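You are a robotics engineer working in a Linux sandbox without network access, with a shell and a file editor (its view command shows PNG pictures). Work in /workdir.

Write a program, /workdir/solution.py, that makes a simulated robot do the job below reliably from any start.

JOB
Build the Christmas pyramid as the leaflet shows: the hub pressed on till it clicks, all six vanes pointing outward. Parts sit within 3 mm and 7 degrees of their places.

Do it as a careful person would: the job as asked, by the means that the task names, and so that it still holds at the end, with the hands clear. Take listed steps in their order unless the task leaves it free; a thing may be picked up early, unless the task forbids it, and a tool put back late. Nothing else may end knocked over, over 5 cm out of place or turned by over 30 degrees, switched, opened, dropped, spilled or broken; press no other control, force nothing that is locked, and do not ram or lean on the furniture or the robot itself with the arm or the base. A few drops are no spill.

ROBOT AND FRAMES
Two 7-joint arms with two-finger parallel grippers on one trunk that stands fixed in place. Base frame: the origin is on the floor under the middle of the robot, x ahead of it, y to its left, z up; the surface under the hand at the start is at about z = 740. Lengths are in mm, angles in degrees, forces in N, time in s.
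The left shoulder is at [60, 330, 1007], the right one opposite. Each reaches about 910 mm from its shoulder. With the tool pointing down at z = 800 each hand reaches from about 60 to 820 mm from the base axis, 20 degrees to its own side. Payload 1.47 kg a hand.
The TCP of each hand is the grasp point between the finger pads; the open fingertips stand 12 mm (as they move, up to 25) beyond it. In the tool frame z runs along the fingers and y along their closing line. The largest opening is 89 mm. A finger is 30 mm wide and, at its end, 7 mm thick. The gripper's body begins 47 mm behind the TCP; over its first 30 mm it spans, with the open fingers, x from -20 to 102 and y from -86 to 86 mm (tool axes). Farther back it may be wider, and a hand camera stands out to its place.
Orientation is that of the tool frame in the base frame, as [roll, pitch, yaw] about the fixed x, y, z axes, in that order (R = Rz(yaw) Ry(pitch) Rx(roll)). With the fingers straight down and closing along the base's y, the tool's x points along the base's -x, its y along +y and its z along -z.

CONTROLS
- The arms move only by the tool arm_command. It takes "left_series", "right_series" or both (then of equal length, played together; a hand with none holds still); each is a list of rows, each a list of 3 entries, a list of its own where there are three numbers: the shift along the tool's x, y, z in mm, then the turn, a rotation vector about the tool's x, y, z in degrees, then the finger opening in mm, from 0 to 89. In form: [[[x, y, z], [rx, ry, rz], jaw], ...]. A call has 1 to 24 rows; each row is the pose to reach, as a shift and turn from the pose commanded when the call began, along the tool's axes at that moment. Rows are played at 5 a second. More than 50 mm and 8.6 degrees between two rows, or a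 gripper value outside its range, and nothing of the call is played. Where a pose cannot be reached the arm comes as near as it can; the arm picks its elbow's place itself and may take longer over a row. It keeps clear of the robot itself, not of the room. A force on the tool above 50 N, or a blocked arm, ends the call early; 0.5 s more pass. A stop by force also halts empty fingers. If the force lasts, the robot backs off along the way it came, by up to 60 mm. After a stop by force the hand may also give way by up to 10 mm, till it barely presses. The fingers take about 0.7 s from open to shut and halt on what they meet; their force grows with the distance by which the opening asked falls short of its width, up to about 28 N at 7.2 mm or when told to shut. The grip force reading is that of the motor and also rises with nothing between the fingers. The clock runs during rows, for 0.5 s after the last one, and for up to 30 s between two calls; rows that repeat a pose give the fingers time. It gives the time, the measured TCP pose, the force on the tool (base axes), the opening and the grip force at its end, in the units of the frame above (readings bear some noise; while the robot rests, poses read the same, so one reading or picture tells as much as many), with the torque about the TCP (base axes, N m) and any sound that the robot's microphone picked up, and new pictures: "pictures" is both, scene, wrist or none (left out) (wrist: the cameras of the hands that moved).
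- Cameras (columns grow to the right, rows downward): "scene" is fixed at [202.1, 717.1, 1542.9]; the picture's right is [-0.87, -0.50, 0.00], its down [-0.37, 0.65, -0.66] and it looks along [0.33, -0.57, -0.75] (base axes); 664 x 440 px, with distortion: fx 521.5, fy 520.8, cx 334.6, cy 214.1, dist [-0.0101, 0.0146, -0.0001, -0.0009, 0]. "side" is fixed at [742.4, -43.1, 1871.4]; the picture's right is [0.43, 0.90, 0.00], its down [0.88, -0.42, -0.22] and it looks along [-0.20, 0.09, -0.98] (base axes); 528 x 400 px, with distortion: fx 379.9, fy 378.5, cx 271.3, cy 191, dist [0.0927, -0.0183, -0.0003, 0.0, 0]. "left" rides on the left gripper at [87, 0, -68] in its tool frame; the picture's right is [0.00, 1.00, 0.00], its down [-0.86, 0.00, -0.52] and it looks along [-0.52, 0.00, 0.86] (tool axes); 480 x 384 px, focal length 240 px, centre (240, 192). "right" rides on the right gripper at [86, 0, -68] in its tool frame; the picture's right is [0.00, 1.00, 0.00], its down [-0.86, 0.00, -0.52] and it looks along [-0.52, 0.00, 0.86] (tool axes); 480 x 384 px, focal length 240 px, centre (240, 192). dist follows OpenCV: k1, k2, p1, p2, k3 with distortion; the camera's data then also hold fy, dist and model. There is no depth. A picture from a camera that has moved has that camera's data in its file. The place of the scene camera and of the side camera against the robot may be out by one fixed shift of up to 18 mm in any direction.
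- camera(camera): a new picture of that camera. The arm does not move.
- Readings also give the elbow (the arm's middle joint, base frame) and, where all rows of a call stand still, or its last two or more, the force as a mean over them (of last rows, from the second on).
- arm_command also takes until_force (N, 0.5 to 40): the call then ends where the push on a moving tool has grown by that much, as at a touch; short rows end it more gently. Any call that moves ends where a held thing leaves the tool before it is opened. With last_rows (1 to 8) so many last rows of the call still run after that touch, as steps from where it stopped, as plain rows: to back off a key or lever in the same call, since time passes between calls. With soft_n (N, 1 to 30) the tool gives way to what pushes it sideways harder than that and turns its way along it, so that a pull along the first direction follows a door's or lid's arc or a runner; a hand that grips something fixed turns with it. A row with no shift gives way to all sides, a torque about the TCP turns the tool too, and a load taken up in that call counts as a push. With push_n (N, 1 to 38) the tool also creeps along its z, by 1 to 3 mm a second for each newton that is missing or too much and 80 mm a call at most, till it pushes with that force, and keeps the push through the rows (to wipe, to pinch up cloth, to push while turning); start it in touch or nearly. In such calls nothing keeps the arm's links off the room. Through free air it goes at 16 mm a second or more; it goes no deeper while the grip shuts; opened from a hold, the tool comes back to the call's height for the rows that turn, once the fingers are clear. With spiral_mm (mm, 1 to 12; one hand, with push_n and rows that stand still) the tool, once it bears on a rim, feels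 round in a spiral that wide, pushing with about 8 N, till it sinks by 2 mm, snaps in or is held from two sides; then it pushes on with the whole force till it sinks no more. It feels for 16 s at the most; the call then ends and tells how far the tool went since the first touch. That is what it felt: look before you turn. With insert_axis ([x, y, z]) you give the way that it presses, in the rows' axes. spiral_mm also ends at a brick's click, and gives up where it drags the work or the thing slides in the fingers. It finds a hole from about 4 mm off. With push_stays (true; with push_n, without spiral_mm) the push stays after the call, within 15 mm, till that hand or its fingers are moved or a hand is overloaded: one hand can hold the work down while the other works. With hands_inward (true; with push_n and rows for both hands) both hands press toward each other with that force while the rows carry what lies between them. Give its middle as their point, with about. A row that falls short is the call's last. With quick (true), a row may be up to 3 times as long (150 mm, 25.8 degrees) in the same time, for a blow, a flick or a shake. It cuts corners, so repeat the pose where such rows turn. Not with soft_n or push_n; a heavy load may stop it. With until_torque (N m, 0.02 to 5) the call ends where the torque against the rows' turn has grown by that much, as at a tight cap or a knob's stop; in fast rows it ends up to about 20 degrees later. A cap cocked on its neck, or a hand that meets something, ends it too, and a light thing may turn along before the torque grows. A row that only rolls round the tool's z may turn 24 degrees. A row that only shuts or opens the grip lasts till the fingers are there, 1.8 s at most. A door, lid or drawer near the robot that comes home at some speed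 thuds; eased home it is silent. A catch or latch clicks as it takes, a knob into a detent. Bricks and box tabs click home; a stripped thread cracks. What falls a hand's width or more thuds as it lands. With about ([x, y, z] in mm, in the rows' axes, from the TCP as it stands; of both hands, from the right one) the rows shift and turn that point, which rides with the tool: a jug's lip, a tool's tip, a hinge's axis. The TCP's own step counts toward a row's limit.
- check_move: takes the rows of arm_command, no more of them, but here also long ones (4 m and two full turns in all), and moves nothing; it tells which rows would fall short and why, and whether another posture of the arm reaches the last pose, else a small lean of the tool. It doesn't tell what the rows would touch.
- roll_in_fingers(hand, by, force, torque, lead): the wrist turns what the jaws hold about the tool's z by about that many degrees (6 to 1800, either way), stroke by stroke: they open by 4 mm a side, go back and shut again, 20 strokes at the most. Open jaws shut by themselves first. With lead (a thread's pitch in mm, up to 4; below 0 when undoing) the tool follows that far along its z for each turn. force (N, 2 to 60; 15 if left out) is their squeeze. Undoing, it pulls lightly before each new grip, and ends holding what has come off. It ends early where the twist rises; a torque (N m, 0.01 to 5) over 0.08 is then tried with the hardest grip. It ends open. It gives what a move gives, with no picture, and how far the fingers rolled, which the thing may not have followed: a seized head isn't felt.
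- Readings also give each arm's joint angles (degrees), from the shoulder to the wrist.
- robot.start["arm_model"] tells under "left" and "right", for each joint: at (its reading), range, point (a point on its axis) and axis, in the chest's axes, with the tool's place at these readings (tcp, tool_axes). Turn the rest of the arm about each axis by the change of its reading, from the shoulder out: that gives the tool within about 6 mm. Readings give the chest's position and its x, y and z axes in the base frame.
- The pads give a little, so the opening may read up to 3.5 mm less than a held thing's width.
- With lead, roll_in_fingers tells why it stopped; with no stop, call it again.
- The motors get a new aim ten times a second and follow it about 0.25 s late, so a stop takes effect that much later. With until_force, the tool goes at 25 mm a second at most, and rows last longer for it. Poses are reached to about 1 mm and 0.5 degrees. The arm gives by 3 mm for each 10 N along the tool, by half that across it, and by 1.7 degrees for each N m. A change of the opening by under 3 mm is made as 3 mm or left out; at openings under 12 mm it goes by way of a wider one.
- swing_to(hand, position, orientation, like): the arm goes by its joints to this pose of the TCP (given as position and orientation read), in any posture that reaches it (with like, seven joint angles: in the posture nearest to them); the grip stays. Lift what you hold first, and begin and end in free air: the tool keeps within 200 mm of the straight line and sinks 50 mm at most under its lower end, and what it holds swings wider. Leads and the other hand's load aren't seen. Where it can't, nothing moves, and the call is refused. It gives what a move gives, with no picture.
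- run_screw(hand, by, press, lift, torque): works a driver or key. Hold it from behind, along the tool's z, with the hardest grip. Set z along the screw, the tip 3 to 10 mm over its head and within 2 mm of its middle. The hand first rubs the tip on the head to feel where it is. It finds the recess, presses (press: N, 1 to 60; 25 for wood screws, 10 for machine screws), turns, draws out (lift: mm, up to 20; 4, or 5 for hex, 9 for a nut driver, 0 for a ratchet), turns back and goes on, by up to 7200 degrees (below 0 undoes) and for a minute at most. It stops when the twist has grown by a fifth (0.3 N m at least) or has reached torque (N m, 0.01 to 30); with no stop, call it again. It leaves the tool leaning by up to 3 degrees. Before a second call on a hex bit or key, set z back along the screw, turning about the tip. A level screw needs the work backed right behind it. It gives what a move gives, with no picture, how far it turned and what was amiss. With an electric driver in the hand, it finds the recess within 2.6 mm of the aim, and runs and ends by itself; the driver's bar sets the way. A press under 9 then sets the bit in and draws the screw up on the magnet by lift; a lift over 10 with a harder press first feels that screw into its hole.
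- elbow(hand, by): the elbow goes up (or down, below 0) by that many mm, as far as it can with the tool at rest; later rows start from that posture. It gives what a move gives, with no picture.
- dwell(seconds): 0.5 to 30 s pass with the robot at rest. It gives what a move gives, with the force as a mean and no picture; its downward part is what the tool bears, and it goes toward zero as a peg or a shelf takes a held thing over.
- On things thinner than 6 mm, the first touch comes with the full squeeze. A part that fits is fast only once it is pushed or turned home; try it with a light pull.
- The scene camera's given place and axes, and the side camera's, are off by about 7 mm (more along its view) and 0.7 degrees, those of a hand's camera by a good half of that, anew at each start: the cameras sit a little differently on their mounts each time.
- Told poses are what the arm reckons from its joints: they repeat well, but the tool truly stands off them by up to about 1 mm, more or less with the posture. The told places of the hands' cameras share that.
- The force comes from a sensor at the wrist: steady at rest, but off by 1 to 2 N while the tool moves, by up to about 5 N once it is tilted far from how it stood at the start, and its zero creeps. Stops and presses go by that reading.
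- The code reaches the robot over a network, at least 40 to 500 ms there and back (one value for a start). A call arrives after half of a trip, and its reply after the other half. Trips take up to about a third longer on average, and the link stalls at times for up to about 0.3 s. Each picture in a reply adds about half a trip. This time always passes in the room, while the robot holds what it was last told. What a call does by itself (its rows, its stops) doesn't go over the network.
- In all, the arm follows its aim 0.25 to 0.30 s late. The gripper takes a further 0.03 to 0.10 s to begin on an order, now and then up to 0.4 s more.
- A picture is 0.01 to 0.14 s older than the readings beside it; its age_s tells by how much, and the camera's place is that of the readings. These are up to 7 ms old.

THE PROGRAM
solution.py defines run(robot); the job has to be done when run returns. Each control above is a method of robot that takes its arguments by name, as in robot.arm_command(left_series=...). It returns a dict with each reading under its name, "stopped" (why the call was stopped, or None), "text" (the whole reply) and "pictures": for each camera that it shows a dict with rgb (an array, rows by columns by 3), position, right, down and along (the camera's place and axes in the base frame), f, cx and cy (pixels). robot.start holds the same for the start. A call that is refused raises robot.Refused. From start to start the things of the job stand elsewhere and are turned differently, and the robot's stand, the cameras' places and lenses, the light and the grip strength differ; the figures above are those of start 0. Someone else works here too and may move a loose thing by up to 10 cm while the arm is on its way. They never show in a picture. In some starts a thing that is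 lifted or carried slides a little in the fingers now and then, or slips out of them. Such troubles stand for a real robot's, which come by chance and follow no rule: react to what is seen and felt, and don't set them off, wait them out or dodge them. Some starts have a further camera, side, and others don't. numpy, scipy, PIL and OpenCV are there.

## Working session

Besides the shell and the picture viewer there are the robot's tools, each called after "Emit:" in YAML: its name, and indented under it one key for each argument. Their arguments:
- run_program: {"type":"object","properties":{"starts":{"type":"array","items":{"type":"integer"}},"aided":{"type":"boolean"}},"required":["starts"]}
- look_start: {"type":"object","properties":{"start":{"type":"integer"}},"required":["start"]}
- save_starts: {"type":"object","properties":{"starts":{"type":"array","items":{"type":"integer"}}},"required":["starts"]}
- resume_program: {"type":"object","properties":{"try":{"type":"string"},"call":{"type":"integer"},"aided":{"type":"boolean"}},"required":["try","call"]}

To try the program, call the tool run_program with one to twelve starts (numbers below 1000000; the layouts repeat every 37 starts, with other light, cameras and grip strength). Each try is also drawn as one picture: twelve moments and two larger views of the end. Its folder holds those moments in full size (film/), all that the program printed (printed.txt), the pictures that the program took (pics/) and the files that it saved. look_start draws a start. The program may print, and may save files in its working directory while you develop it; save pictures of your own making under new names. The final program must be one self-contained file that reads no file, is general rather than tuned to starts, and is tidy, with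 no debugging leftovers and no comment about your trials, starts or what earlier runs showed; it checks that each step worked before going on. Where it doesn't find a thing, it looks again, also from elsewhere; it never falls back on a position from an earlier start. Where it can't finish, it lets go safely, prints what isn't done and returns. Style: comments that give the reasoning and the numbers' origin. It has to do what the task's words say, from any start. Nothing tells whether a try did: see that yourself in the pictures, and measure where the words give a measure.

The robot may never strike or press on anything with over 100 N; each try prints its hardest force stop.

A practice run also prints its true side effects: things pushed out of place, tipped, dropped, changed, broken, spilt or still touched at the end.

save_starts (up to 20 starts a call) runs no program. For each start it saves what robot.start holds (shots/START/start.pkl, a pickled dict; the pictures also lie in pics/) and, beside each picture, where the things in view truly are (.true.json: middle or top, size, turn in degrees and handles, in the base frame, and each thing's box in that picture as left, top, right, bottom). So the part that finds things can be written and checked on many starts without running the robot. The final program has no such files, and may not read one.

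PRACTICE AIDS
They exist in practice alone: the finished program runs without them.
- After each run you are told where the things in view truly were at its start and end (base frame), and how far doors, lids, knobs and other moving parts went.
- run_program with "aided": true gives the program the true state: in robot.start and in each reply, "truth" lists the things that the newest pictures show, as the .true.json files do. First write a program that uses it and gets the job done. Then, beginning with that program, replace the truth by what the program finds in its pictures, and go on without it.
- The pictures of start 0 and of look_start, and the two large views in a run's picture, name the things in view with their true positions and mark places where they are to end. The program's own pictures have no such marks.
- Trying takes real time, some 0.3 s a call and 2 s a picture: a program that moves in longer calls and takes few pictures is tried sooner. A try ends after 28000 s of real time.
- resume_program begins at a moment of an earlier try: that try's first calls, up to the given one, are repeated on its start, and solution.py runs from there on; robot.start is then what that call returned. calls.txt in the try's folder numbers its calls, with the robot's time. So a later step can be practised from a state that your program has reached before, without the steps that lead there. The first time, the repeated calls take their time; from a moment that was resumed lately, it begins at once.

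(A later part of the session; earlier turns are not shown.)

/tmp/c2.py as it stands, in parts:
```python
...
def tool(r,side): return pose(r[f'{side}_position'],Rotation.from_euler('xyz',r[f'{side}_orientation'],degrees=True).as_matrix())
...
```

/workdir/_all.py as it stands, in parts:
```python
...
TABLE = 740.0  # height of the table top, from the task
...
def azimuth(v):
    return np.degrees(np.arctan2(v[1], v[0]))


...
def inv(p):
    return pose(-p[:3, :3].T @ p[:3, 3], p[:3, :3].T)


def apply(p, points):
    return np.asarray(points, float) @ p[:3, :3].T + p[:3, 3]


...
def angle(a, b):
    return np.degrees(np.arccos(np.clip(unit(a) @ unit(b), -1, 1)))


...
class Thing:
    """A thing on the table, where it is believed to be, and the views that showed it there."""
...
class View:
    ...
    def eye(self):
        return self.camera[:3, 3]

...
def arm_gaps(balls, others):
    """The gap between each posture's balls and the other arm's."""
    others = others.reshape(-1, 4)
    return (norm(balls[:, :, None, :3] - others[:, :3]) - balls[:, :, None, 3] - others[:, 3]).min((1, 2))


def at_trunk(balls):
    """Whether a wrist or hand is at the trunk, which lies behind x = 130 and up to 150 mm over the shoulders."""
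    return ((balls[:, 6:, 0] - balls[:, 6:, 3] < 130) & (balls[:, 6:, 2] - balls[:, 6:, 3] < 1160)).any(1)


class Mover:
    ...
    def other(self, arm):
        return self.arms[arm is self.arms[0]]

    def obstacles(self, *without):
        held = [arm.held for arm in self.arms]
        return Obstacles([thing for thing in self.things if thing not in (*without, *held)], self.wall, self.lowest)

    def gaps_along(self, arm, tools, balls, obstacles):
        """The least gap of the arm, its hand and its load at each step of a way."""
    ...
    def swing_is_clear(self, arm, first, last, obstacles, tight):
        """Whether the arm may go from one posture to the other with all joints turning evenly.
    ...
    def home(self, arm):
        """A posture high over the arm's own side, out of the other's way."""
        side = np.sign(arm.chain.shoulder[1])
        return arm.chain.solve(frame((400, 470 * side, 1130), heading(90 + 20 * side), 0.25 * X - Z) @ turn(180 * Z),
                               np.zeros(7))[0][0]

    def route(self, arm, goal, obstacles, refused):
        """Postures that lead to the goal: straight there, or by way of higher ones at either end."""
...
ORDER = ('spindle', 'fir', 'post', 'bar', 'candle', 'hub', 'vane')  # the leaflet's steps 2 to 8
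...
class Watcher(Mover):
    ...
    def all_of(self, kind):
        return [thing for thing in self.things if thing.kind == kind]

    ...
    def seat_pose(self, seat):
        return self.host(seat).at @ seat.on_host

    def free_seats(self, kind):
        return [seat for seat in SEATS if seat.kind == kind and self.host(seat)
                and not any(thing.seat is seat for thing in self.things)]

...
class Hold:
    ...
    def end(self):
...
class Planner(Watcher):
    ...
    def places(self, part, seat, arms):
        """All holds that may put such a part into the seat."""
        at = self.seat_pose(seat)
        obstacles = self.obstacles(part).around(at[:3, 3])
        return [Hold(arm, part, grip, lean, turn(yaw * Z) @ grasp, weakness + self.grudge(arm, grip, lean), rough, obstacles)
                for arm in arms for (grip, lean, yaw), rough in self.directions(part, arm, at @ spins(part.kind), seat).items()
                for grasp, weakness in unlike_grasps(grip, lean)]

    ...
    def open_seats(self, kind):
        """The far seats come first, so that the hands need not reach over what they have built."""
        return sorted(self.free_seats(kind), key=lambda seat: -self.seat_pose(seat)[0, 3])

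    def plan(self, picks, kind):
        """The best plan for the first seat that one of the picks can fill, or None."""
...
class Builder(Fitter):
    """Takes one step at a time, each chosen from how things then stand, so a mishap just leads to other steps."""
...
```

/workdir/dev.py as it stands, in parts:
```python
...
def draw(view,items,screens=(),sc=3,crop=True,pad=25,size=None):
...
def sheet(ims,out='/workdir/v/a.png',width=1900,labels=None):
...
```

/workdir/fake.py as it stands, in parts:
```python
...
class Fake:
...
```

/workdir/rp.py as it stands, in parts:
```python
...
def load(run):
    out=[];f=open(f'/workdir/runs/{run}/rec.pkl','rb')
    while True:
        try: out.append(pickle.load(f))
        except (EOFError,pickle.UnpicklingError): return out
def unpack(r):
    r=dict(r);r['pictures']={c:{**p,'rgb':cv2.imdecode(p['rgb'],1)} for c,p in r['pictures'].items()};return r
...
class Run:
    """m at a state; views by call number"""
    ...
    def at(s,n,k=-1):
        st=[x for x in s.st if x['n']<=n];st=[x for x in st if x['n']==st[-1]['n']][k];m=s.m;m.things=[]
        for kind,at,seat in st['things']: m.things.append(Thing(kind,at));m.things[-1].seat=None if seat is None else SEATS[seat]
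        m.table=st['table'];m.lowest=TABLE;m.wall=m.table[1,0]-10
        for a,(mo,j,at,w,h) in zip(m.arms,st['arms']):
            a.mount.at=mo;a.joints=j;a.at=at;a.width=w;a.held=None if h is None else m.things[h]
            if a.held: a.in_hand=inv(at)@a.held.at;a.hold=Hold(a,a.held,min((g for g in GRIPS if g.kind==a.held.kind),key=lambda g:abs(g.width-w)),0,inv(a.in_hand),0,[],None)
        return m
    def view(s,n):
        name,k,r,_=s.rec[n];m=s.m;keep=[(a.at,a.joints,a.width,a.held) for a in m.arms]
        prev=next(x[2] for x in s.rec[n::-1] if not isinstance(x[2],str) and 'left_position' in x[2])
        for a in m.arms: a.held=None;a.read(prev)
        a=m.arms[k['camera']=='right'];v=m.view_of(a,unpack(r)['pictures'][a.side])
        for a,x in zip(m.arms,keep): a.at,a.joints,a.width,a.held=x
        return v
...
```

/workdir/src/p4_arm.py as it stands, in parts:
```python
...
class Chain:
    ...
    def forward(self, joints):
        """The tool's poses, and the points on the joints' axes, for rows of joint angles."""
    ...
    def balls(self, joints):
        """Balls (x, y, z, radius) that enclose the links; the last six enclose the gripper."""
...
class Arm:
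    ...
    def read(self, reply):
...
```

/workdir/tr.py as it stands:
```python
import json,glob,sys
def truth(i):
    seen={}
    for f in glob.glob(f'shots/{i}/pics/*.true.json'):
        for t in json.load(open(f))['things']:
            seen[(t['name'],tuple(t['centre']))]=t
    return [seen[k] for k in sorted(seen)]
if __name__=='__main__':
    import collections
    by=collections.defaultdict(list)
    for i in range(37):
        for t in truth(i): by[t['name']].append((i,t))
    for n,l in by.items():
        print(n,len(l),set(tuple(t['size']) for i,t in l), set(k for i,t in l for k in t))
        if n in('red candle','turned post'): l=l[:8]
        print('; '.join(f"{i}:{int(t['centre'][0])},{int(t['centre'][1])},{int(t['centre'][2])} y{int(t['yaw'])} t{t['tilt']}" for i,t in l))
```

```bash
cd /workdir && cat > a.py <<'E'
from rp import *
import time
r=Run('015_start5')
for n,k in ((653,1),(657,1),(996,0),(1001,0)):
    m=r.at(n,0)
    prev=next(x[2] for x in r.rec[n::-1] if not isinstance(x[2],str) and 'left_position' in x[2])
    for a in m.arms: a.read(prev)
    arm=m.arms[k];ob=m.obstacles()
    way=np.linspace(arm.joints,m.home(arm),14);tools=arm.chain.forward(way)[0];b=arm.chain.balls(way)
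    print(n,'  gaps',np.round(m.gaps_along(arm,tools,b,ob)),'other',np.round(arm_gaps(b,m.other(arm).chain.balls(m.other(arm).joints))),at_trunk(b)*1,np.round(tools[:,2,3]))
    t=time.time();print('  route',m.route(arm,m.home(arm),ob,[]),time.time()-t)
    t=time.time();m.swing_is_clear(arm,m.home(arm),m.home(arm)+[30,30,0,-10,0,0,50],ob,[]);print(time.time()-t)
E
OMP_NUM_THREADS=1 python a.py; sed -n 1,60p src/p4_arm.py
```

```text
653   gaps [28. 20. 10. 28. 28. 28. 28. 28. 28. 28. 28. 28. 28. 28.] other [ 51. -25. -77. -68. -64. -75. -77. -28.  31.  97. 145. 165. 187. 211.] [0 0 0 0 0 0 0 0 0 0 0 0 0 0] [ 833.  867.  897.  923.  946.  965.  983.  999. 1014. 1031. 1050. 1072. 1099. 1130.]
  route None 0.09589910507202148
0.004011631011962891
657   gaps [28. 20. 10. 28. 28. 28. 28. 28. 28. 28. 28. 28. 28. 28.] other [ 40. -16. -77. -87. -96. -49.  20.  67. 106. 143. 179. 215. 252. 286.] [0 0 0 0 0 0 0 0 0 0 0 0 0 0] [ 833.  867.  897.  923.  946.  965.  983.  999. 1014. 1031. 1050. 1072. 1099. 1130.]
  route None 0.05015850067138672
0.004488468170166016
996   gaps [ 20.   5. -11. -11.  11.  28.  28.  28.  28.  28.  28.  28.  28.  28.] other [  35.   -9.  -58.  -93. -103.  -95.  -64.  -14.   37.   91.  128.  143.  159.  177.] [0 0 0 0 0 0 0 0 0 0 0 0 0 0] [ 958.  967.  975.  983.  992. 1002. 1015. 1029. 1045. 1062. 1080. 1098. 1115. 1130.]
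  route None 0.04961991310119629
0.005906820297241211
1001   gaps [ 20.   5. -11. -11.  11.  28.  28.  28.  28.  28.  28.  28.  28.  28.] other [ 34.  59.  72. 135. 216. 304. 392. 473. 531. 539. 543. 544. 541. 535.] [0 0 0 0 0 0 0 0 0 0 0 0 0 0] [ 957.  966.  974.  982.  991. 1002. 1014. 1029. 1045. 1062. 1080. 1098. 1115. 1130.]
  route None 0.8221437931060791
0.00448298454284668

# ---------------------------------------------------------------------------------------------
# Arms
# ---------------------------------------------------------------------------------------------

OPEN = 89.0  # the fingers' widest opening


def dot(a, b):
    return (a * b).sum(-1)


def wrap(degrees):
    return (degrees + 180) % 360 - 180


class Chain:
    """One arm's kinematics in the base frame. Each of its axes is square to the next."""

    def __init__(self, start, side):
        model = start['arm_model'][side]
        moved = pose(start['chest position'], np.transpose(start['chest axes']))
        self.axes, self.points = np.zeros((2, 7, 3))
        for j, (reading, axis, point) in enumerate(zip(model['at'], unit(model['axis']), np.array(model['point']))):
            self.axes[j], self.points[j] = moved[:3, :3] @ axis, apply(moved, point)
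            moved = moved @ turn(-reading * axis, point)
        self.tool = moved @ pose(model['tcp'], np.transpose(model['tool_axes']))
        self.shoulder = self.points[0]
        # A margin of 10 degrees leaves room for the robot's own choice of elbow during rows. The
        # tighter bounds on the elbow and the wrist keep the arm from folding onto itself.
        self.low, self.high = (np.array(model['range']) + [10, -10]).T
        self.low[5], self.high[[3, 5]] = -70, (160, 140)
        self.zero = self.angles(self.axes)
        self.last = np.arange(self.low[6], self.high[6] + 1, 5.0)
        self.back = np.array([inv(self.tool) @ turn(-a * self.axes[6], self.points[6]) for a in self.last])

    def angles(self, axes):
        """Each of the first six joints' angles, as the turn from the axis before to the axis after."""
        before = np.concatenate([np.broadcast_to(self.axes[1], axes[..., :1, :].shape), axes[..., :5, :]], -2)
        after = axes[..., 1:, :]
        return np.degrees(np.arctan2(dot(np.cross(before, after), axes[..., :6, :]), dot(before, after)))

    def forward(self, joints):
        """The tool's poses, and the points on the joints' axes, for rows of joint angles."""
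        moved, points = np.tile(np.eye(4), (len(joints), 1, 1)), []
        for axis, point, degrees in zip(self.axes, self.points, np.transpose(joints)):
            points.append(moved[:, :3, :3] @ point + moved[:, :3, 3])
            step = np.tile(np.eye(4), (len(joints), 1, 1))
            step[:, :3, :3] = Rotation.from_rotvec(np.outer(degrees, axis), degrees=True).as_matrix()
            step[:, :3, 3] = point - step[:, :3, :3] @ point
            moved = moved @ step
        return moved @ self.tool, np.stack(points, 1)

    def postures(self, tools):
        """All postures for the tool poses: whose each is, its joint angles, and how awkward it is.

        With the last joint's angle chosen, the wrist's place and axis are known. The distance from
        the shoulder gives the elbow's angle, and the arm's plane follows since the forearm is square
        to the wrist's axis. Vectors in the arm's plane are written as complex numbers.
        """
```

```bash
cd /workdir && cat t5.py; cat > a.py <<'E'
from rp import *
r=Run('015_start7');m=r.at(852)
for t in m.things:
    if not t.seat: print(t.kind,np.round(t.middle),np.round(t.at[:3,:3].T,2).tolist())
ims=[]
for p in m.all_of('vane'):
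    if p.seat: continue
    picks=m.picks(p);print(len(picks),collections.Counter((h.arm.side,h.grip.width,h.lean) for h in picks) if 0 else '')
    ns=[n for n in range(8,33) if r.rec[n][0]=='camera']
    vs=sorted((r.view(n) for n in ns),key=lambda v:angle(apply(inv(v.camera),p.middle),Z))[:2]
    ims+=[draw(v,[(p.shape,p.at)],size=400,pad=50) for v in vs]
sheet(ims)
E
OMP_NUM_THREADS=1 python a.py
```

```text
from rp import *
from fake import Fake
def world(i):
    run=[r for r in glob.glob('runs/0*') if int(r.split('start')[1])%37==i and os.path.exists(r+'/rec.pkl')][0]
    start=unpack(pickle.load(open(run+'/rec.pkl','rb'))[2]);m=Planner(Fake(start));w=pickle.load(open(f'worlds/{i}.pkl','rb'))
    m.things=[Thing(k,a) for k,a in w['things']];m.table=w['table'];m.lowest=TABLE;m.wall=m.table[1,0]-10
    for a in m.arms: a.joints=m.home(a)
    return m
def sh(h): return f"{h.arm.side[0]}w{h.grip.width:.0f}l{h.lean}t{angle(h.end.tool[:3,2],-Z):.0f}({h.weakness:.1f},{h.cost:.1f})"
def show(p):
    return f"{p.cost:.1f} "+(sh(p.pick)+'=>' if p.meeting else '')+sh(p.place)
if __name__=='__main__':
  for i in map(int,sys.argv[2:]):
    m=world(i);print('==',i,np.round(m.all_of('base')[0].at[:2,3]))
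    for kind in ORDER:
        o=[]
        while m.free_seats(kind):
            parts=[t for t in m.all_of(kind) if not t.seat];t0=time.time()
            if kind not in sys.argv[1] and sys.argv[1]!='all' or not parts:
                s=m.free_seats(kind)[0]
                if not parts: parts=[Thing(kind,np.eye(4))];m.things+=parts
                parts[0].at=m.seat_pose(s);parts[0].seat=s;continue
            p=m.plan(parts,sorted(m.free_seats(kind),key=lambda s:-m.seat_pose(s)[0,3]))
            if not p:
                o.append('NONE %.0fs '%(time.time()-t0)+' '.join(f'{np.round(t.middle)} t{t.tilt:.0f} y{t.at[2,1]:.1f}' for t in parts));s=m.free_seats(kind)[0];parts[0].at=m.seat_pose(s);parts[0].seat=s;continue
            o.append(show(p)+' T%.0f %.0fs'%(p.pick.part.tilt,time.time()-t0))
            p.pick.part.at=m.seat_pose(p.place.end.seat);p.pick.part.seat=p.place.end.seat
        if o: print(kind,' | '.join(o),flush=True)
leaflet [908.  75. 872.] [[1.0, 0.07, 0.0], [-0.07, 1.0, 0.0], [0.0, 0.0, 1.0]]
base [603. 112. 761.] [[-0.06, 1.0, 0.0], [-1.0, -0.06, 0.0], [0.0, 0.0, 1.0]]
dark board [ 618. -186.  750.] [[0.0, 1.0, 0.0], [-1.0, 0.0, 0.0], [0.0, 0.0, 1.0]]
light board [632. 394. 750.] [[1.0, -0.01, 0.0], [0.01, 1.0, 0.0], [0.0, 0.0, 1.0]]
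vane [ 839. -203.  750.] [[-0.37, 0.92, 0.12], [-0.11, 0.09, -0.99], [-0.92, -0.38, 0.07]]
vane [ 838. -203.  750.] [[-0.36, 0.93, 0.11], [-0.13, 0.06, -0.99], [-0.92, -0.37, 0.1]]
29 
32 
```

View /workdir/v/a.png

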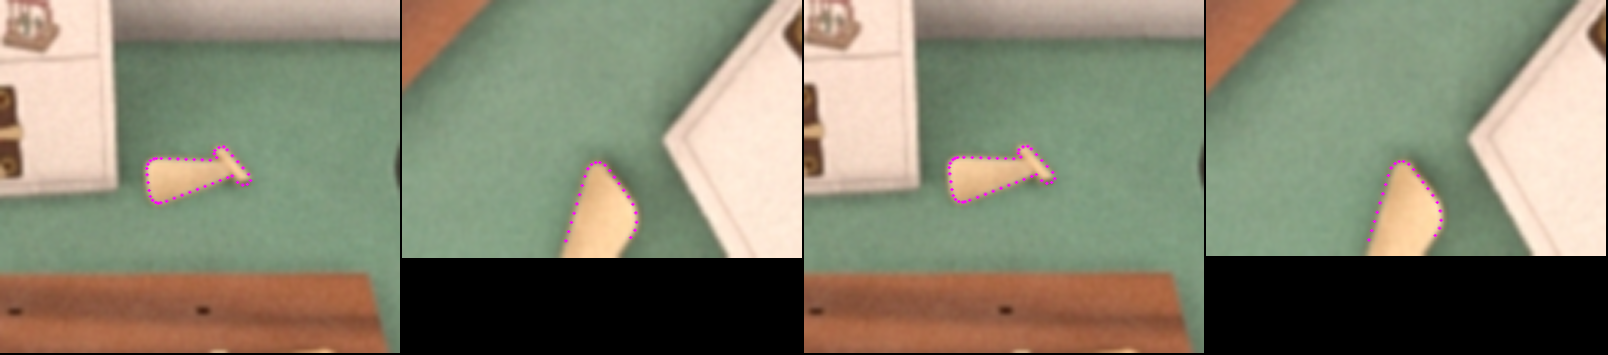

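```bash
cd /workdir && cat src/p3b_search.py; cat t4.py
```

```text
# ---------------------------------------------------------------------------------------------
# Finding things
# ---------------------------------------------------------------------------------------------

# The colour by which each part is sought, and the turns about its own z that leave it the same.
MAIN_COLOUR = {'spindle': WHITE, 'hub': WOOD, 'bar': RED, 'post': WOOD, 'candle': RED, 'fir': GREEN, 'vane': WOOD}
PERIOD = {'base': 180, 'spindle': 120, 'hub': 60, 'bar': 180, 'post': 0, 'candle': 0, 'fir': 0, 'vane': 360}


def screens_of(things, *without):
    return [(thing.shape, thing.at) for thing in things if thing not in without]


def evidence(view, colour, things=()):
    """+1 where the colour shows, -1 where it doesn't, 0 where something known accounts for the pixel."""
    known = [piece for thing in things for piece, own in zip(thing.pieces(), thing.shape.colours)
             if thing.kind not in SLABS or own in (colour, WHITE, BRASS)]
    out = view.colour(colour) / np.float32(127.5) - 1
    out[view.screened | view.mask(known, 3)] = 0
    return out


def from_above(views, maps, grid):
    """The mean of the views' maps at a level grid of points, drawn toward 0 where few views tell."""
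    total, weight = np.zeros((2, *grid.shape[:2]), np.float32)
    for view, image in zip(views, maps):
        uv, depth = view.project(grid)
        seen = sample(image, uv, cv2.BORDER_CONSTANT) * (depth > 50)
        total += seen
        weight += np.abs(seen)
    return total / (weight + 0.7)


def level_grid(bounds, step, z):
    (x0, y0), (x1, y1) = bounds
    return np.stack(np.broadcast_arrays(*np.ix_(np.arange(x0, x1, step), np.arange(y0, y1, step)), z), -1)


def find_table(views):
    """The corners (near right, far left) of the green table top, as far as the views show it."""
    grid = level_grid(((100, -1000), (1500, 1000)), 8, TABLE)
    green = from_above(views, [evidence(view, CLOTH) for view in views], grid) > 0.3
    green = grid[ndimage.binary_opening(green, np.ones((5, 5)))][:, :2]
    return np.array([green.min(0), green.max(0)]) if len(green) > 500 else None


def find_slab(kind, views, things, table):
    """Finds one of the large flat things: its colours within its outline, and not around it."""
    shape, step = SHAPES[kind], 4
    grid = level_grid(table + [[-20], [20]], step, TABLE + (5 if kind == 'leaflet' else BOARD_TOP))
    pieces = {colour: np.flatnonzero(shape.colours == colour)[-4:] for colour in set(shape.colours)}
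    plans = {colour: from_above(views, [evidence(view, colour, things) for view in views], grid) for colour in pieces}
    size = step * int(norm(shape.points[:, :2]).max() / step + 5)
    square = level_grid(((-size, -size), (size + 1, size + 1)), step, 0.0)
    kernels = {}
    for colour, chosen in pieces.items():
        gap = np.min([shape.gaps(square.reshape(-1, 3) + shape.centres[k, 2] * Z)[:, k] for k in chosen], 0)
        front = square[..., 0].ravel() < (40 if kind == 'leaflet' else np.inf)  # behind the leaflet all is white
        inside, around = front & (gap < 0), front & (gap > 3) & (gap < 16)
        kernels[colour] = (inside / inside.sum() - around / around.sum()).reshape(square.shape[:2]) / 2 / len(pieces)
    best = (0.35, None)
    for yaw in (range(-45, 46, 3) if kind == 'leaflet' else range(0, 180, 3)):
        spin = cv2.getRotationMatrix2D((size / step, size / step), yaw, 1)
        score = sum(cv2.filter2D(plans[colour], -1, cv2.warpAffine(kernel, spin, kernel.shape), borderType=cv2.BORDER_CONSTANT)
                    for colour, kernel in kernels.items())
        if score.max() > best[0]:
            best = (score.max(), pose((*grid.reshape(-1, 3)[score.argmax(), :2], TABLE)) @ turn(yaw * Z))
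    if best[1] is None:
        return None
    # The base is nearly square, so only its edges and holes tell which way it is turned.
    bodies = [fit(views, [Body(shape, best[1] @ turn(yaw * Z), (8, 8, 0.5, 0.1, 0.1, 3))], screens_of(things),
                  reaches=(10, 6, 3, 2), slack=0.5, spacing=6)[0] for yaw in ((0, 90) if kind == 'base' else (0,))]
    best = max(bodies, key=merit)
    return Thing(kind, flat_on_table(best.at), views) if merit(best) > 0.4 else None


def flat_on_table(at):
    return pose((*at[:2, 3], TABLE)) @ turn(azimuth(at[:3, 0]) * Z)


@lru_cache(maxsize=None)
def patches(kind):
    """Even samples of the part's surface in its main colour, with normals as long as their share of it."""
    shape, random = SHAPES[kind], np.random.default_rng(0)
    hulls = [hull for hull, colour in zip(shape.hulls, shape.colours) if colour == MAIN_COLOUR[kind]]
    corners = np.vstack([hull.points[hull.simplices] for hull in hulls])
    normals = np.vstack([hull.equations[:, :3] for hull in hulls])
    areas = norm(np.cross(corners[:, 1] - corners[:, 0], corners[:, 2] - corners[:, 0]))
    chosen = random.choice(len(areas), 3000, p=areas / areas.sum())
    points = (corners[chosen] * random.dirichlet((1, 1, 1), len(chosen))[..., None]).sum(1)
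    outside = shape.gaps(points + 0.3 * normals[chosen]).min(1) > 0
    points, normals = points[outside], normals[chosen][outside]
    keep, far = [0], np.inf
    while len(keep) < 110:
        far = np.minimum(far, norm(points - points[keep[-1]]) + 4 * norm(normals - normals[keep[-1]]))
        keep.append(far.argmax())
    return points[keep], normals[keep] * 4 / len(keep)


def lying(kind):
    """How a part is turned when it lies on its side, as follows from its outline."""
    if kind == 'vane':
        return [turn(-7 * Y) @ turn(roll * X) for roll in (-86, 94)]
    return [turn({'fir': 95, 'spindle': 107}.get(kind, 90) * X)]


@lru_cache(maxsize=None)
def attitudes(kind):
    """Orientations to try for a part: upright ones, lying ones, and random ones for all the rest."""
    yaws = [turn(yaw * Z) for yaw in range(0, 360, 8)]
    return (np.array(yaws[:1 if PERIOD[kind] < 180 else None])[:, :3, :3],
            np.array([yaw @ rest for yaw in yaws for rest in lying(kind)])[:, :3, :3],
            Rotation.random(2000 if kind == 'vane' else 200, random_state=0).as_matrix())


def cover(kind, axes, places, views, maps):
    """For many poses, how much of the part's colour the part would cover, less the rest that it would."""
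    points, normals = patches(kind)
    turned = axes.transpose(0, 2, 1)
    world = points @ turned + places[:, None]
    score = 0
    for view, image in zip(views, maps):
        facing = np.maximum((unit(view.eye - world[:, 0])[:, None] @ axes)[:, 0] @ normals.T, 0)
        score = score + (facing * sample(image, view.project(world)[0], cv2.BORDER_CONSTANT)).sum(1)
    sunk = TABLE - 3 - world[..., 2].min(1)
    return score / len(views) - 0.03 * np.maximum(sunk, 0)


def best_views(views, point, count):
    """The views that show a point largest, from directions that differ."""
    shown = []
    for view in views:
        uv, depth = view.project(point)
        if depth > 50 and view.shows(uv, 10) and not view.screened[int(uv[1]), int(uv[0])]:
            shown.append(view)
    chosen = []
    while shown and len(chosen) < count:
        chosen.append(min(shown, key=lambda view: norm(view.eye - point) * (
            1 + sum(ramp(angle(view.eye - point, other.eye - point), 30, 0) for other in chosen))))
        shown.remove(chosen[-1])
    return chosen


def guesses_at(kind, point, views, maps):
    """A few unlike poses in which the part would best cover the patch of its colour at a point.

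    The best poses are shaken at random by ever less, and each keeps the best of its variants.
    """
    random, points = np.random.default_rng(0), patches(kind)[0]
    middle, found = points.mean(0), []
    length = np.linalg.svd(points - middle, full_matrices=False)[2][0]
    anchors = middle + np.outer((-1, 0, 1), length) * np.std(points @ length)
    for axes, free, wanted in zip(attitudes(kind), (Z, Z, np.ones(3)), (1, 2, 4 if kind == 'vane' else 1)):
        axes, places = np.tile(axes, (3, 1, 1)), np.vstack([point - axes @ anchor for anchor in anchors])
        scores = cover(kind, axes, places, views, maps)
        for keep, size in ((25, 8), (15, 6), (10, 4), (6, 2.5), (5, 1.5)):
            order = np.argsort(-scores)[:keep * wanted]
            jitter = random.normal(size=(2, len(order), 16, 3)) * size * (np.arange(16) > 0)[:, None]
            centres = np.repeat(places[order] + axes[order] @ middle, 16, 0) + jitter[0].reshape(-1, 3)
            axes = Rotation.from_rotvec(jitter[1].reshape(-1, 3) * free, degrees=True).as_matrix() @ np.repeat(axes[order], 16, 0)
            places = centres - axes @ middle
            scores = cover(kind, axes, places, views, maps)
            order = scores.reshape(-1, 16).argmax(1) + 16 * np.arange(len(order))
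            axes, places, scores = axes[order], places[order], scores[order]
        wanted += len(found)
        for k in np.argsort(-scores):
            at = pose(places[k], axes[k])
            if len(found) < wanted and all(differ(kind, at, other) > 7 for _, other in found):
                found.append((scores[k], at))
    best = max(score for score, _ in found)
    return [at for score, at in found if score >= best - 0.5 * abs(best)]


def differ(kind, a, b):
    """How far the part's ends are apart in two poses, its likeness under turns left aside."""
    marks = {'vane': ((0, 0, 0), (0, 0, 48), (75, 0, 28))}.get(kind, np.outer((0, SHAPES[kind].points[:, 2].max()), Z))
    if kind == 'bar':
        marks = np.array([(90, 0, 8), (-90, 0, 8)])
        return min(norm(apply(a, marks) - apply(b, marks[::way])).max() for way in (1, -1))
    return norm(apply(a, marks) - apply(b, marks)).max()


def look_alikes(kind, at):
    """The poses that may be mistaken for this one: end over end, or turned by part of a period."""
    shape = SHAPES[kind]
    if kind == 'vane':
        return [at @ turn(180 * X, BLADE[:3, 3])]
    if kind in ('spindle', 'hub'):
        return [at @ turn(yaw * Z) for yaw in range(15, PERIOD[kind], 15)]
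    if kind == 'bar':
        return [at @ turn(90 * X, shape.middle)]
    return [at @ turn(180 * X, shape.middle)] * int(at[2, 2] < 0.9)


def upright(at, about):
    return turn_onto(at[:3, 2], Z, apply(at, about)) @ at


def best_fit(kind, guesses, views, screens):
    """Fits each guess to the edges, then the best one's look-alikes, and returns the best body."""
    shape = SHAPES[kind]

    def fitted(at, reaches):
        # The bar is alike on both faces, and none of the others can stand on its head.
        if at[2, 2] < (0 if kind == 'bar' else -0.9):
            at = at @ turn(180 * X, shape.middle)
        standing = angle(at[:3, 2], Z) < 7
        tilt = 1.0 if standing else 8
        body = Body(shape, upright(at, shape.middle) if standing else at, (4, 4, 4, tilt, tilt, 10 if PERIOD[kind] else 0.1))
        return fit(views, [body], screens, reaches, slack=0.4, spacing=3)[0]

    best = max((fitted(at, (6, 4, 2)) for at in guesses), key=merit)
    if best.support > 0.35:
        best = max((fitted(at, (5, 3, 2)) for at in [best.at, *look_alikes(kind, best.at)]), key=merit)
    return best


def merit(body):
    return body.support * body.length / (body.length + 30)


def find_parts(kind, count, views, things, bounds, top=TABLE + 60):
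    """Finds up to `count` more parts of a kind within bounds, starting from patches of their colour."""
    found, colour = [], MAIN_COLOUR[kind]
    maps = {view: evidence(view, colour, things) for view in views}
    grids = np.array([level_grid(bounds, 4, z) for z in np.arange(TABLE + 6, top, 8)])
    grown = [cv2.dilate(image, np.ones((3, 3))) for image in maps.values()]
    solid = ramp(np.array([from_above(views, grown, grid) for grid in grids]), 0.2, 0.6)
    size = {'spindle': 20, 'hub': 16}.get(kind, 7)
    peaks = ndimage.gaussian_filter(solid, (0.7, size / 4, size / 4), mode='constant')
    for _ in range(count + 8):
        if len(found) == count or peaks.max() < 0.1:
            break
        point = grids.reshape(-1, 3)[peaks.argmax()]
        peaks[norm(grids - point) < 2.5 * size] = 0
        near = best_views(views, point, 4)
        if not near:
            continue
        body = best_fit(kind, guesses_at(kind, point, near, [maps[view] for view in near]), near, screens_of(things + found))
        covered = cover(kind, body.at[None, :3, :3], body.at[None, :3, 3], near, [maps[view] for view in near])[0]
        TRACE.append((kind, point, body, covered, len(near)))
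        # A bright ground bleeds into the rim of a small part, so good edges may make up for some colour.
        if merit(body) + 0.5 * min(covered - 0.05, 0) > 0.55:
            found.append(Thing(kind, body.at, near))
            for view, image in maps.items():
                image[view.mask(found[-1].pieces(), 2)] = 0
            nearby = norm(grids - found[-1].middle) < found[-1].shape.radius + 40
            peaks[nearby] *= found[-1].shape.gaps(apply(inv(body.at), grids[nearby] * (1, 1, 0) + point * Z)).min(1) > 12
    return found

TRACE = []
from rp import *
K={'pyramid base':'base','platter spindle':'spindle','little fir':'fir','turned post':'post','red bridge bar':'bar','red candle':'candle','wooden vane':'vane'}
ims=[]
for run in sorted(glob.glob('runs/'+sys.argv[1]+'*'))[int(sys.argv[2]):int(sys.argv[3])]:
    run=run[5:];i=int(run[9:])%37;m,vs=views_of(run);vs=list(vs.values())[:10];t0=time.time();TRACE.clear()
    m.table=find_table(vs);m.find_slabs(vs);m.fit_mounts(vs,m.things[1:],(6,4,3,2,2));m.find_missing(vs,m.table)
    print(run,'%.0fs'%(time.time()-t0),{k:m.missing(k) for k in (*SLABS,*ORDER) if m.missing(k)},end=' ')
    for k in K.values():
        tr=[t for t in truth(i) if K[t['name']]==k];f=m.all_of(k)
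        def c(t): return apply(t.at,(36.7,0,24) if k=='vane' else (0,0,36) if k=='candle' else (0,0,20) if k=='base' else t.shape.middle)
        o=[]
        for u in tr:
            if f: t=min(f,key=lambda t:norm(c(t)-u['centre']));o.append('%.1f'%norm(c(t)-u['centre'])+('/T%d'%(t.tilt-u['tilt']) if abs(t.tilt-u['tilt'])>4 else ''))
        print(k,*o,end=' | ')
    print('hub tilt',[round(t.tilt) for t in m.all_of('hub')],np.round([x[1] for x in TRACE if len(x)==2],2))
    pickle.dump(dict(things=[(t.kind,t.at) for t in m.things],table=m.table),open(f'worlds/{i}.pkl','wb'))
```

```bash
cd /workdir && cat > t5.py <<'E'
from rp import *
from fake import Fake
def world(i):
    run=[r for r in glob.glob('runs/0*') if int(r.split('start')[1])%37==i and os.path.exists(r+'/rec.pkl')][0]
    start=unpack(pickle.load(open(run+'/rec.pkl','rb'))[2]);m=Builder(Fake(start));w=pickle.load(open(f'worlds/{i}.pkl','rb'))
    m.things=[Thing(k,a) for k,a in w['things']];m.table=w['table'];m.lowest=TABLE;m.wall=m.table[1,0]-10
    for a in m.arms: a.joints=m.home(a)
    return m
def sh(h): return f"{h.arm.side[0]}w{h.grip.width:.0f}l{h.lean}t{angle(h.end.tool[:3,2],-Z):.0f}({h.weakness:.1f},{h.cost:.1f})"
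def show(p):
    return f"{p.cost:.1f} "+(sh(p.pick)+'=>' if p.meeting else '')+sh(p.place)
def skip(m,kind):
    while m.free_seats(kind):
        parts=[t for t in m.all_of(kind) if not t.seat];s=m.free_seats(kind)[0]
        if not parts: parts=[Thing(kind,np.eye(4))];m.things+=parts
        parts[0].at=m.seat_pose(s);parts[0].seat=s
if __name__=='__main__':
  for i in map(int,sys.argv[2:]):
    m=world(i)
    for kind in ORDER:
        o=[]
        if kind in sys.argv[1] or sys.argv[1]=='all':
          while m.free_seats(kind):
            parts=[t for t in m.all_of(kind) if not t.seat];t0=time.time()
            if not parts: o.append('MISSING');break
            picks=[h for t in parts for h in m.picks(t)]
            p=m.plan(picks,kind)
            if not p:
                o.append('NONE %.0fs '%(time.time()-t0)+' '.join(f'{np.round(t.middle)} t{t.tilt:.0f} y{t.at[2,1]:.1f} picks {sum(1 for h in picks if h.part is t and h.end)}' for t in parts));break
            o.append(show(p)+' T%.0f %.0fs'%(p.pick.part.tilt,time.time()-t0))
            p.pick.part.at=m.seat_pose(p.place.end.seat);p.pick.part.seat=p.place.end.seat
          print(i,kind,' | '.join(o),flush=True)
        skip(m,kind)
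E
export OMP_NUM_THREADS=1 OPENBLAS_NUM_THREADS=1; ls worlds | wc -l; (python t5.py all $(seq 0 18) > v/p0.txt 2>&1 &) ; (python t5.py all $(seq 19 36) > v/p1.txt 2>&1 &) ; sleep 1; echo started
```

```text
24
started
```

```bash
cd /workdir && sed -n '/^class Shape/,/^class Thing/p' src/p1_geometry.py; grep -n "^def " src/p1_geometry.py; ls worlds | tr '\n' ' '; sleep 420; cat v/p0.txt v/p1.txt | grep -E "NONE|MISSING|Error" | sed -E 's/^([0-9]+ [a-z]+) .*(NONE|MISSING)/\1 \2/' | cut -c1-250; tail -n1 v/p0.txt v/p1.txt | cut -c1-100
```

```text
class Shape:
    """Convex pieces, each given as (corners, colour), and the outlines of holes in flat faces."""

    def __init__(self, pieces, holes=()):
        self.corners = [np.asarray(corners, float) for corners, _ in pieces]
        self.colours = np.array([colour for _, colour in pieces])
        self.points = np.vstack(self.corners)
        self.bounds = np.array([self.points.min(0), self.points.max(0)])
        self.middle = self.bounds.mean(0)
        self.radius = norm(self.points - self.middle).max()
        self.hulls = [ConvexHull(corners) for corners in self.corners]
        planes, edges, self.first_plane = [], [], []
        for k, hull in enumerate(self.hulls):
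            faces, face_of = np.unique(hull.equations.round(5), axis=0, return_inverse=True)
            first = sum(map(len, planes))
            self.first_plane.append(first)
            planes.append(faces)
            face_of = face_of.ravel()
            one, corner = np.nonzero(face_of[:, None] < face_of[hull.neighbors])
            ends = [hull.points[hull.simplices[one, (corner + i) % 3]] for i in (1, 2)]
            edges.append((*ends, first + face_of[one], first + face_of[hull.neighbors[one, corner]],
                          np.full(len(one), k)))
        self.planes = np.vstack(planes)
        self.edge_a, self.edge_b, self.face_a, self.face_b, self.piece = map(np.concatenate, zip(*edges))
        self.centres = np.array([corners.mean(0) for corners in self.corners])
        self.holes = list(holes)

    @cached_property
    def skin(self):
        """Points on the surface, close enough that no finger fits between them."""
        spacing = 6.0 if self.radius > 120 else 2.5
        found = [self.points]
        for hull in self.hulls:
            for a, b, c in hull.points[hull.simplices]:
                n = int(max(norm(b - a), norm(c - a), norm(c - b)) / spacing * 1.5) + 1
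                u, v = np.nonzero(np.tri(n + 1, dtype=bool)[::-1])
                found.append(a + np.outer(u / n, b - a) + np.outer(v / n, c - a))
        found = np.vstack(found)
        return found[np.unique(np.round(found / spacing), axis=0, return_index=True)[1]]

    def gaps(self, points):
        """Distance of each point from each piece: below 0 inside, never too large outside."""
        heights = self.planes[:, :3] @ points.T + self.planes[:, 3:]
        return np.transpose([piece.max(0) for piece in np.split(heights, self.first_plane[1:])])

    def near(self, at, columns, reach, mirrored=False):
        """Those of the points (given as columns) within reach of the shape's box at a pose, in its frame."""
        local = at[:3, :3].T @ columns - (at[:3, 3] @ at[:3, :3])[:, None]
        if mirrored:
            local[1] = np.abs(local[1])
        keep = True
        for row, low, high in zip(local, *self.bounds):
            keep = keep & (row > low - reach) & (row < high + reach)
        return local[:, keep].T, keep

    def entries(self, eye, points):
        """Where each ray enters each piece (0 at the eye, 1 at its point); infinite if it misses."""
        rate = (points - eye) @ self.planes[:, :3].T
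        rate[np.abs(rate) < 1e-9] = 1e-9
        at = -(self.planes[:, :3] @ eye + self.planes[:, 3]) / rate
        enter = np.maximum.reduceat(np.where(rate < 0, at, -np.inf), self.first_plane, 1)
        leave = np.minimum.reduceat(np.where(rate > 0, at, np.inf), self.first_plane, 1)
        return np.where((enter < leave) & (leave > 0), enter, np.inf)


def ring(radius, z, centre=(0, 0), sides=16):
    turns = np.linspace(0, 2 * np.pi, sides, endpoint=False)
    return np.c_[centre[0] + radius * np.cos(turns), centre[1] + radius * np.sin(turns), np.full(sides, z)]


def lathe(*profile, centre=(0, 0)):
    """Corners of a turned piece from its (radius, height) profile."""
    sides = 40 if max(r for r, _ in profile) > 15 else 20
    return np.vstack([ring(r, z, centre, sides) for r, z in profile])


def box(xs, ys, zs):
    return np.array(list(itertools.product(xs, ys, zs)), float)


def slab(half_x, half_y, rounding, zs):
    """Corners of a plate with rounded corners."""
    arc = ring(rounding, 0, sides=20)
    arc = turn(9 * Z)[:3, :3].dot(arc.T).T / np.cos(np.radians(9))
    outline = arc + np.sign(arc) * [half_x - rounding, half_y - rounding, 0]
    return np.vstack([outline + z * Z for z in zs])


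def slot(place, yaw, half_x, half_y):
    corners = np.array([[1, 1, 0], [-1, 1, 0], [-1, -1, 0], [1, -1, 0]]) * [half_x, half_y, 0]
    return apply(pose(place) @ turn(yaw * Z), corners)



class Thing:
10:def unit(v):
15:def norm(v):
19:def heading(degrees):
23:def azimuth(v):
27:def pose(place=(0, 0, 0), axes=None):
35:def turn(vector, about=(0, 0, 0)):
41:def turn_onto(a, b, about=(0, 0, 0)):
47:def frame(place, y, z):
54:def squared(p):
59:def inv(p):
63:def apply(p, points):
67:def rotvec(axes):
71:def angle(a, b):
75:def apart(a, b):
80:def between(a, b, share):
158:def ring(radius, z, centre=(0, 0), sides=16):
163:def lathe(*profile, centre=(0, 0)):
169:def box(xs, ys, zs):
173:def slab(half_x, half_y, rounding, zs):
181:def slot(place, yaw, half_x, half_y):
0.pkl 1.pkl 10.pkl 11.pkl 12.pkl 13.pkl 14.pkl 15.pkl 16.pkl 17.pkl 18.pkl 19.pkl 2.pkl 20.pkl 21.pkl 22.pkl 23.pkl 25.pkl 3.pkl 4.pkl 5.pkl 6.pkl 7.pkl 8.pkl 0 fir NONE 8s [627. 205. 752.] t94 y1.0 picks 13
1 candle NONE 1s [668. 271. 783.] t0 y0.0 picks 109
1 vane NONE 0s [873. -43. 751.] t86 y-1.0 picks 0 [ 913. -380.  753.] t87 y-1.0 picks 0
3 candle NONE 1s [568. 319. 783.] t0 y-0.0 picks 120
5 fir MISSING
8 vane NONE 0s [799.  72. 750.] t85 y-1.0 picks 0
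FileNotFoundError: [Errno 2] No such file or directory: 'worlds/9.pkl'
23 candle NONE 1s [462. 220. 780.] t0 y-0.0 picks 138
IndexError: list index out of range
==> v/p0.txt <==
FileNotFoundError: [Errno 2] No such file or directory: 'worlds/9.pkl'

==> v/p1.txt <==
IndexError: list index out of range
```

```bash
cd /workdir && export OMP_NUM_THREADS=1 OPENBLAS_NUM_THREADS=1; (python t5.py all 10 11 12 13 14 > v/p2.txt 2>&1 &) ; (python t5.py all 15 16 17 18 25 > v/p3.txt 2>&1 &) ; sleep 3; grep -E "^(1|3|23) candle" v/p0.txt v/p1.txt | cut -c1-330; grep -h vane v/p0.txt v/p1.txt | tr '|' '\n' | grep -E "T8|T9" | cut -c1-90 | sed 's/^[0-9]* vane//' | sort -n | awk 'NR%2==0'; cat ed.py
```

```text
v/p0.txt:1 candle 3.2 rw14l-60t60(0.0,2.4) T0 2s | 0.8 lw14l-15t15(0.1,0.6) T0 1s | 0.9 lw14l-15t15(0.1,0.7) T0 1s | NONE 1s [668. 271. 783.] t0 y0.0 picks 109
v/p0.txt:3 candle 1.0 rw14l-15t15(0.1,0.6) T0 3s | 0.8 lw14l-15t15(0.1,0.6) T0 3s | 0.8 lw14l-15t15(0.1,0.6) T0 2s | NONE 1s [568. 319. 783.] t0 y-0.0 picks 120
v/p1.txt:23 candle 0.8 rw14l-15t15(0.1,0.6) T0 2s | 0.8 lw14l-15t15(0.1,0.6) T0 2s | 0.9 rw14l-15t15(0.1,0.6) T0 2s | NONE 1s [462. 220. 780.] t0 y-0.0 picks 138
 3.2 rw9l-20t20(0.6,1.4) T84 1s 
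 3.5 rw9l90t90(0.2,2.6) T87 1s 
 3.6 rw9l80t80(0.3,2.8) T85 6s 
 3.7 rw9l-90t90(0.9,2.3) T85 1s 
 4.1 rw9l-30t30(1.6,1.3) T86 5s 
 4.1 rw9l90t7(0.2,0.5)=>lw2l-20t57(1.0,0.9) T85 2s 
 4.2 rw2l-120t107(1.3,1.6) T86 2s 
 4.3 rw2l-180t39(1.2,0.4)=>lw9l0t0(0.2,1.0) T86 2s 
 4.3 rw9l90t90(0.7,3.0) T86 2s 
 4.4 rw2l-170t38(1.2,0.6)=>lw9l0t0(0.2,0.9) T86 3s 
 4.4 rw2l170t39(1.3,0.4)=>lw9l-10t10(0.2,1.1) T85 9s 
 4.5 rw2l-120t107(1.3,1.6) T87 1s
 4.5 rw9l-90t8(0.7,0.5)=>lw2l-20t57(1.0,0.8) T86 3s 
 4.6 lw2l-180t39(1.2,0.4)=>rw9l-10t10(0.4,1.1) T86 2s 
 4.7 lw9l-90t8(1.1,0.5)=>rw2l0t55(0.9,0.7) T85 4s 
 4.7 rw2l160t40(1.2,0.6)=>lw9l10t10(0.2,1.2) T86 2s 
 4.8 lw2l-180t40(1.3,0.8)=>rw9l-10t10(0.2,1.0) T86 4s 
 4.8 rw2l160t40(1.4,0.7)=>lw9l0t0(0.2,0.9) T86 2s 
 4.9 rw2l-180t38(1.5,0.3)=>lw6l10t10(0.3,1.3) T87 5s
 4.9 rw2l170t39(1.3,0.3)=>lw9l-30t30(0.2,1.6) T85 1s 
 5.2 rw2l150t53(1.3,1.1)=>lw9l-10t10(0.2,1.0) T86 3s 
 5.5 rw2l170t39(1.1,0.8)=>lw2l60t73(0.9,1.1) T86 3s 
 5.8 rw2l130t56(1.8,0.7)=>lw6l0t0(0.2,1.5) T84 9s
 6.5 rw9l130t45(1.1,1.4)=>lw2l-60t73(1.0,1.5) T85 1s
 6.8 rw9l-50t38(1.8,1.0)=>lw2l-60t73(1.0,1.5) T87 2s
def sub(f,*pairs):
    f='/workdir/src/'+f if '/' not in f else f
    s=open(f).read()
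    for a,b in pairs:
        assert s.count(a)==1,(f,a,s.count(a))
        s=s.replace(a,b)
    open(f,'w').write(s)
def span(f,a,b,new):
    """replaces from the start of a to the start of b (or the end)"""
    f='/workdir/src/'+f;s=open(f).read();assert s.count(a)==1,(a,s.count(a));i=s.index(a);j=s.index(b,i+1) if b else len(s)
    open(f,'w').write(s[:i]+new+s[j:])
```

```bash
cd /workdir && export OMP_NUM_THREADS=1 OPENBLAS_NUM_THREADS=1; cat > a.py <<'E'
from t5 import *
for i in (23,3,1):
    m=world(i)
    for k in ORDER[:4]: skip(m,k)
    b=m.all_of('base')[0];print(i,'base',np.round(b.at[:3,3]),round(azimuth(b.at[:3,0])),'leaflet',np.round(m.all_of('leaflet')[0].at[:3,3]),round(azimuth(m.all_of('leaflet')[0].at[:3,0])))
    part=m.all_of('candle')[0]
    for s in m.open_seats('candle'):
        pl=m.places(part,s,m.arms);ok=[h for h in pl if h.end]
        print('  ',np.round(m.seat_pose(s)[:3,3]),len(pl),len(ok),[sh(h) for h in sorted(ok,key=lambda h:h.cost+h.weakness)[:3]])
E
python a.py
```

```text
23 base [649. -81. 740.] 73 leaflet [834. -32. 740.] -1
   [729. -38. 766.] 192 0 []
   [ 692. -161.  766.] 184 55 ['rw14l-15t15(0.1,0.6)', 'rw14l-15t15(0.1,0.6)', 'rw14l-15t15(0.1,0.6)']
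   [606.  -1. 766.] 208 132 ['rw14l-15t15(0.1,0.6)', 'rw14l-15t15(0.1,0.6)', 'rw14l-15t15(0.1,0.6)']
   [ 569. -124.  766.] 208 136 ['rw14l-15t15(0.1,0.6)', 'rw14l-15t15(0.1,0.6)', 'rw14l-15t15(0.1,0.6)']
3 base [645.  12. 740.] 69 leaflet [837. -41. 740.] 5
   [729.  48. 766.] 192 0 []
   [682. -71. 766.] 200 55 ['rw14l-15t15(0.1,0.6)', 'rw14l-15t15(0.1,0.6)', 'rw14l-30t30(0.0,0.7)']
   [609.  95. 766.] 208 136 ['lw14l-15t15(0.1,0.6)', 'rw14l-15t15(0.1,0.6)', 'lw14l-15t15(0.1,0.6)']
   [562. -24. 766.] 208 136 ['rw14l-15t15(0.1,0.6)', 'rw14l-15t15(0.1,0.6)', 'rw14l-15t15(0.1,0.6)']
1 base [717. -41. 740.] 78 leaflet [961. -72. 740.] -4
   [794.   8. 766.] 160 0 []
   [ 766. -117.  766.] 160 14 ['rw14l75t75(0.0,1.9)', 'rw14l75t75(0.0,1.9)', 'rw14l75t75(0.0,2.0)']
   [668.  36. 766.] 208 133 ['lw14l-15t15(0.1,0.6)', 'rw14l-15t15(0.1,0.6)', 'lw14l-15t15(0.1,0.6)']
   [641. -90. 766.] 200 133 ['rw14l-15t15(0.1,0.6)', 'rw14l-15t15(0.1,0.6)', 'rw14l-15t15(0.1,0.6)']
```

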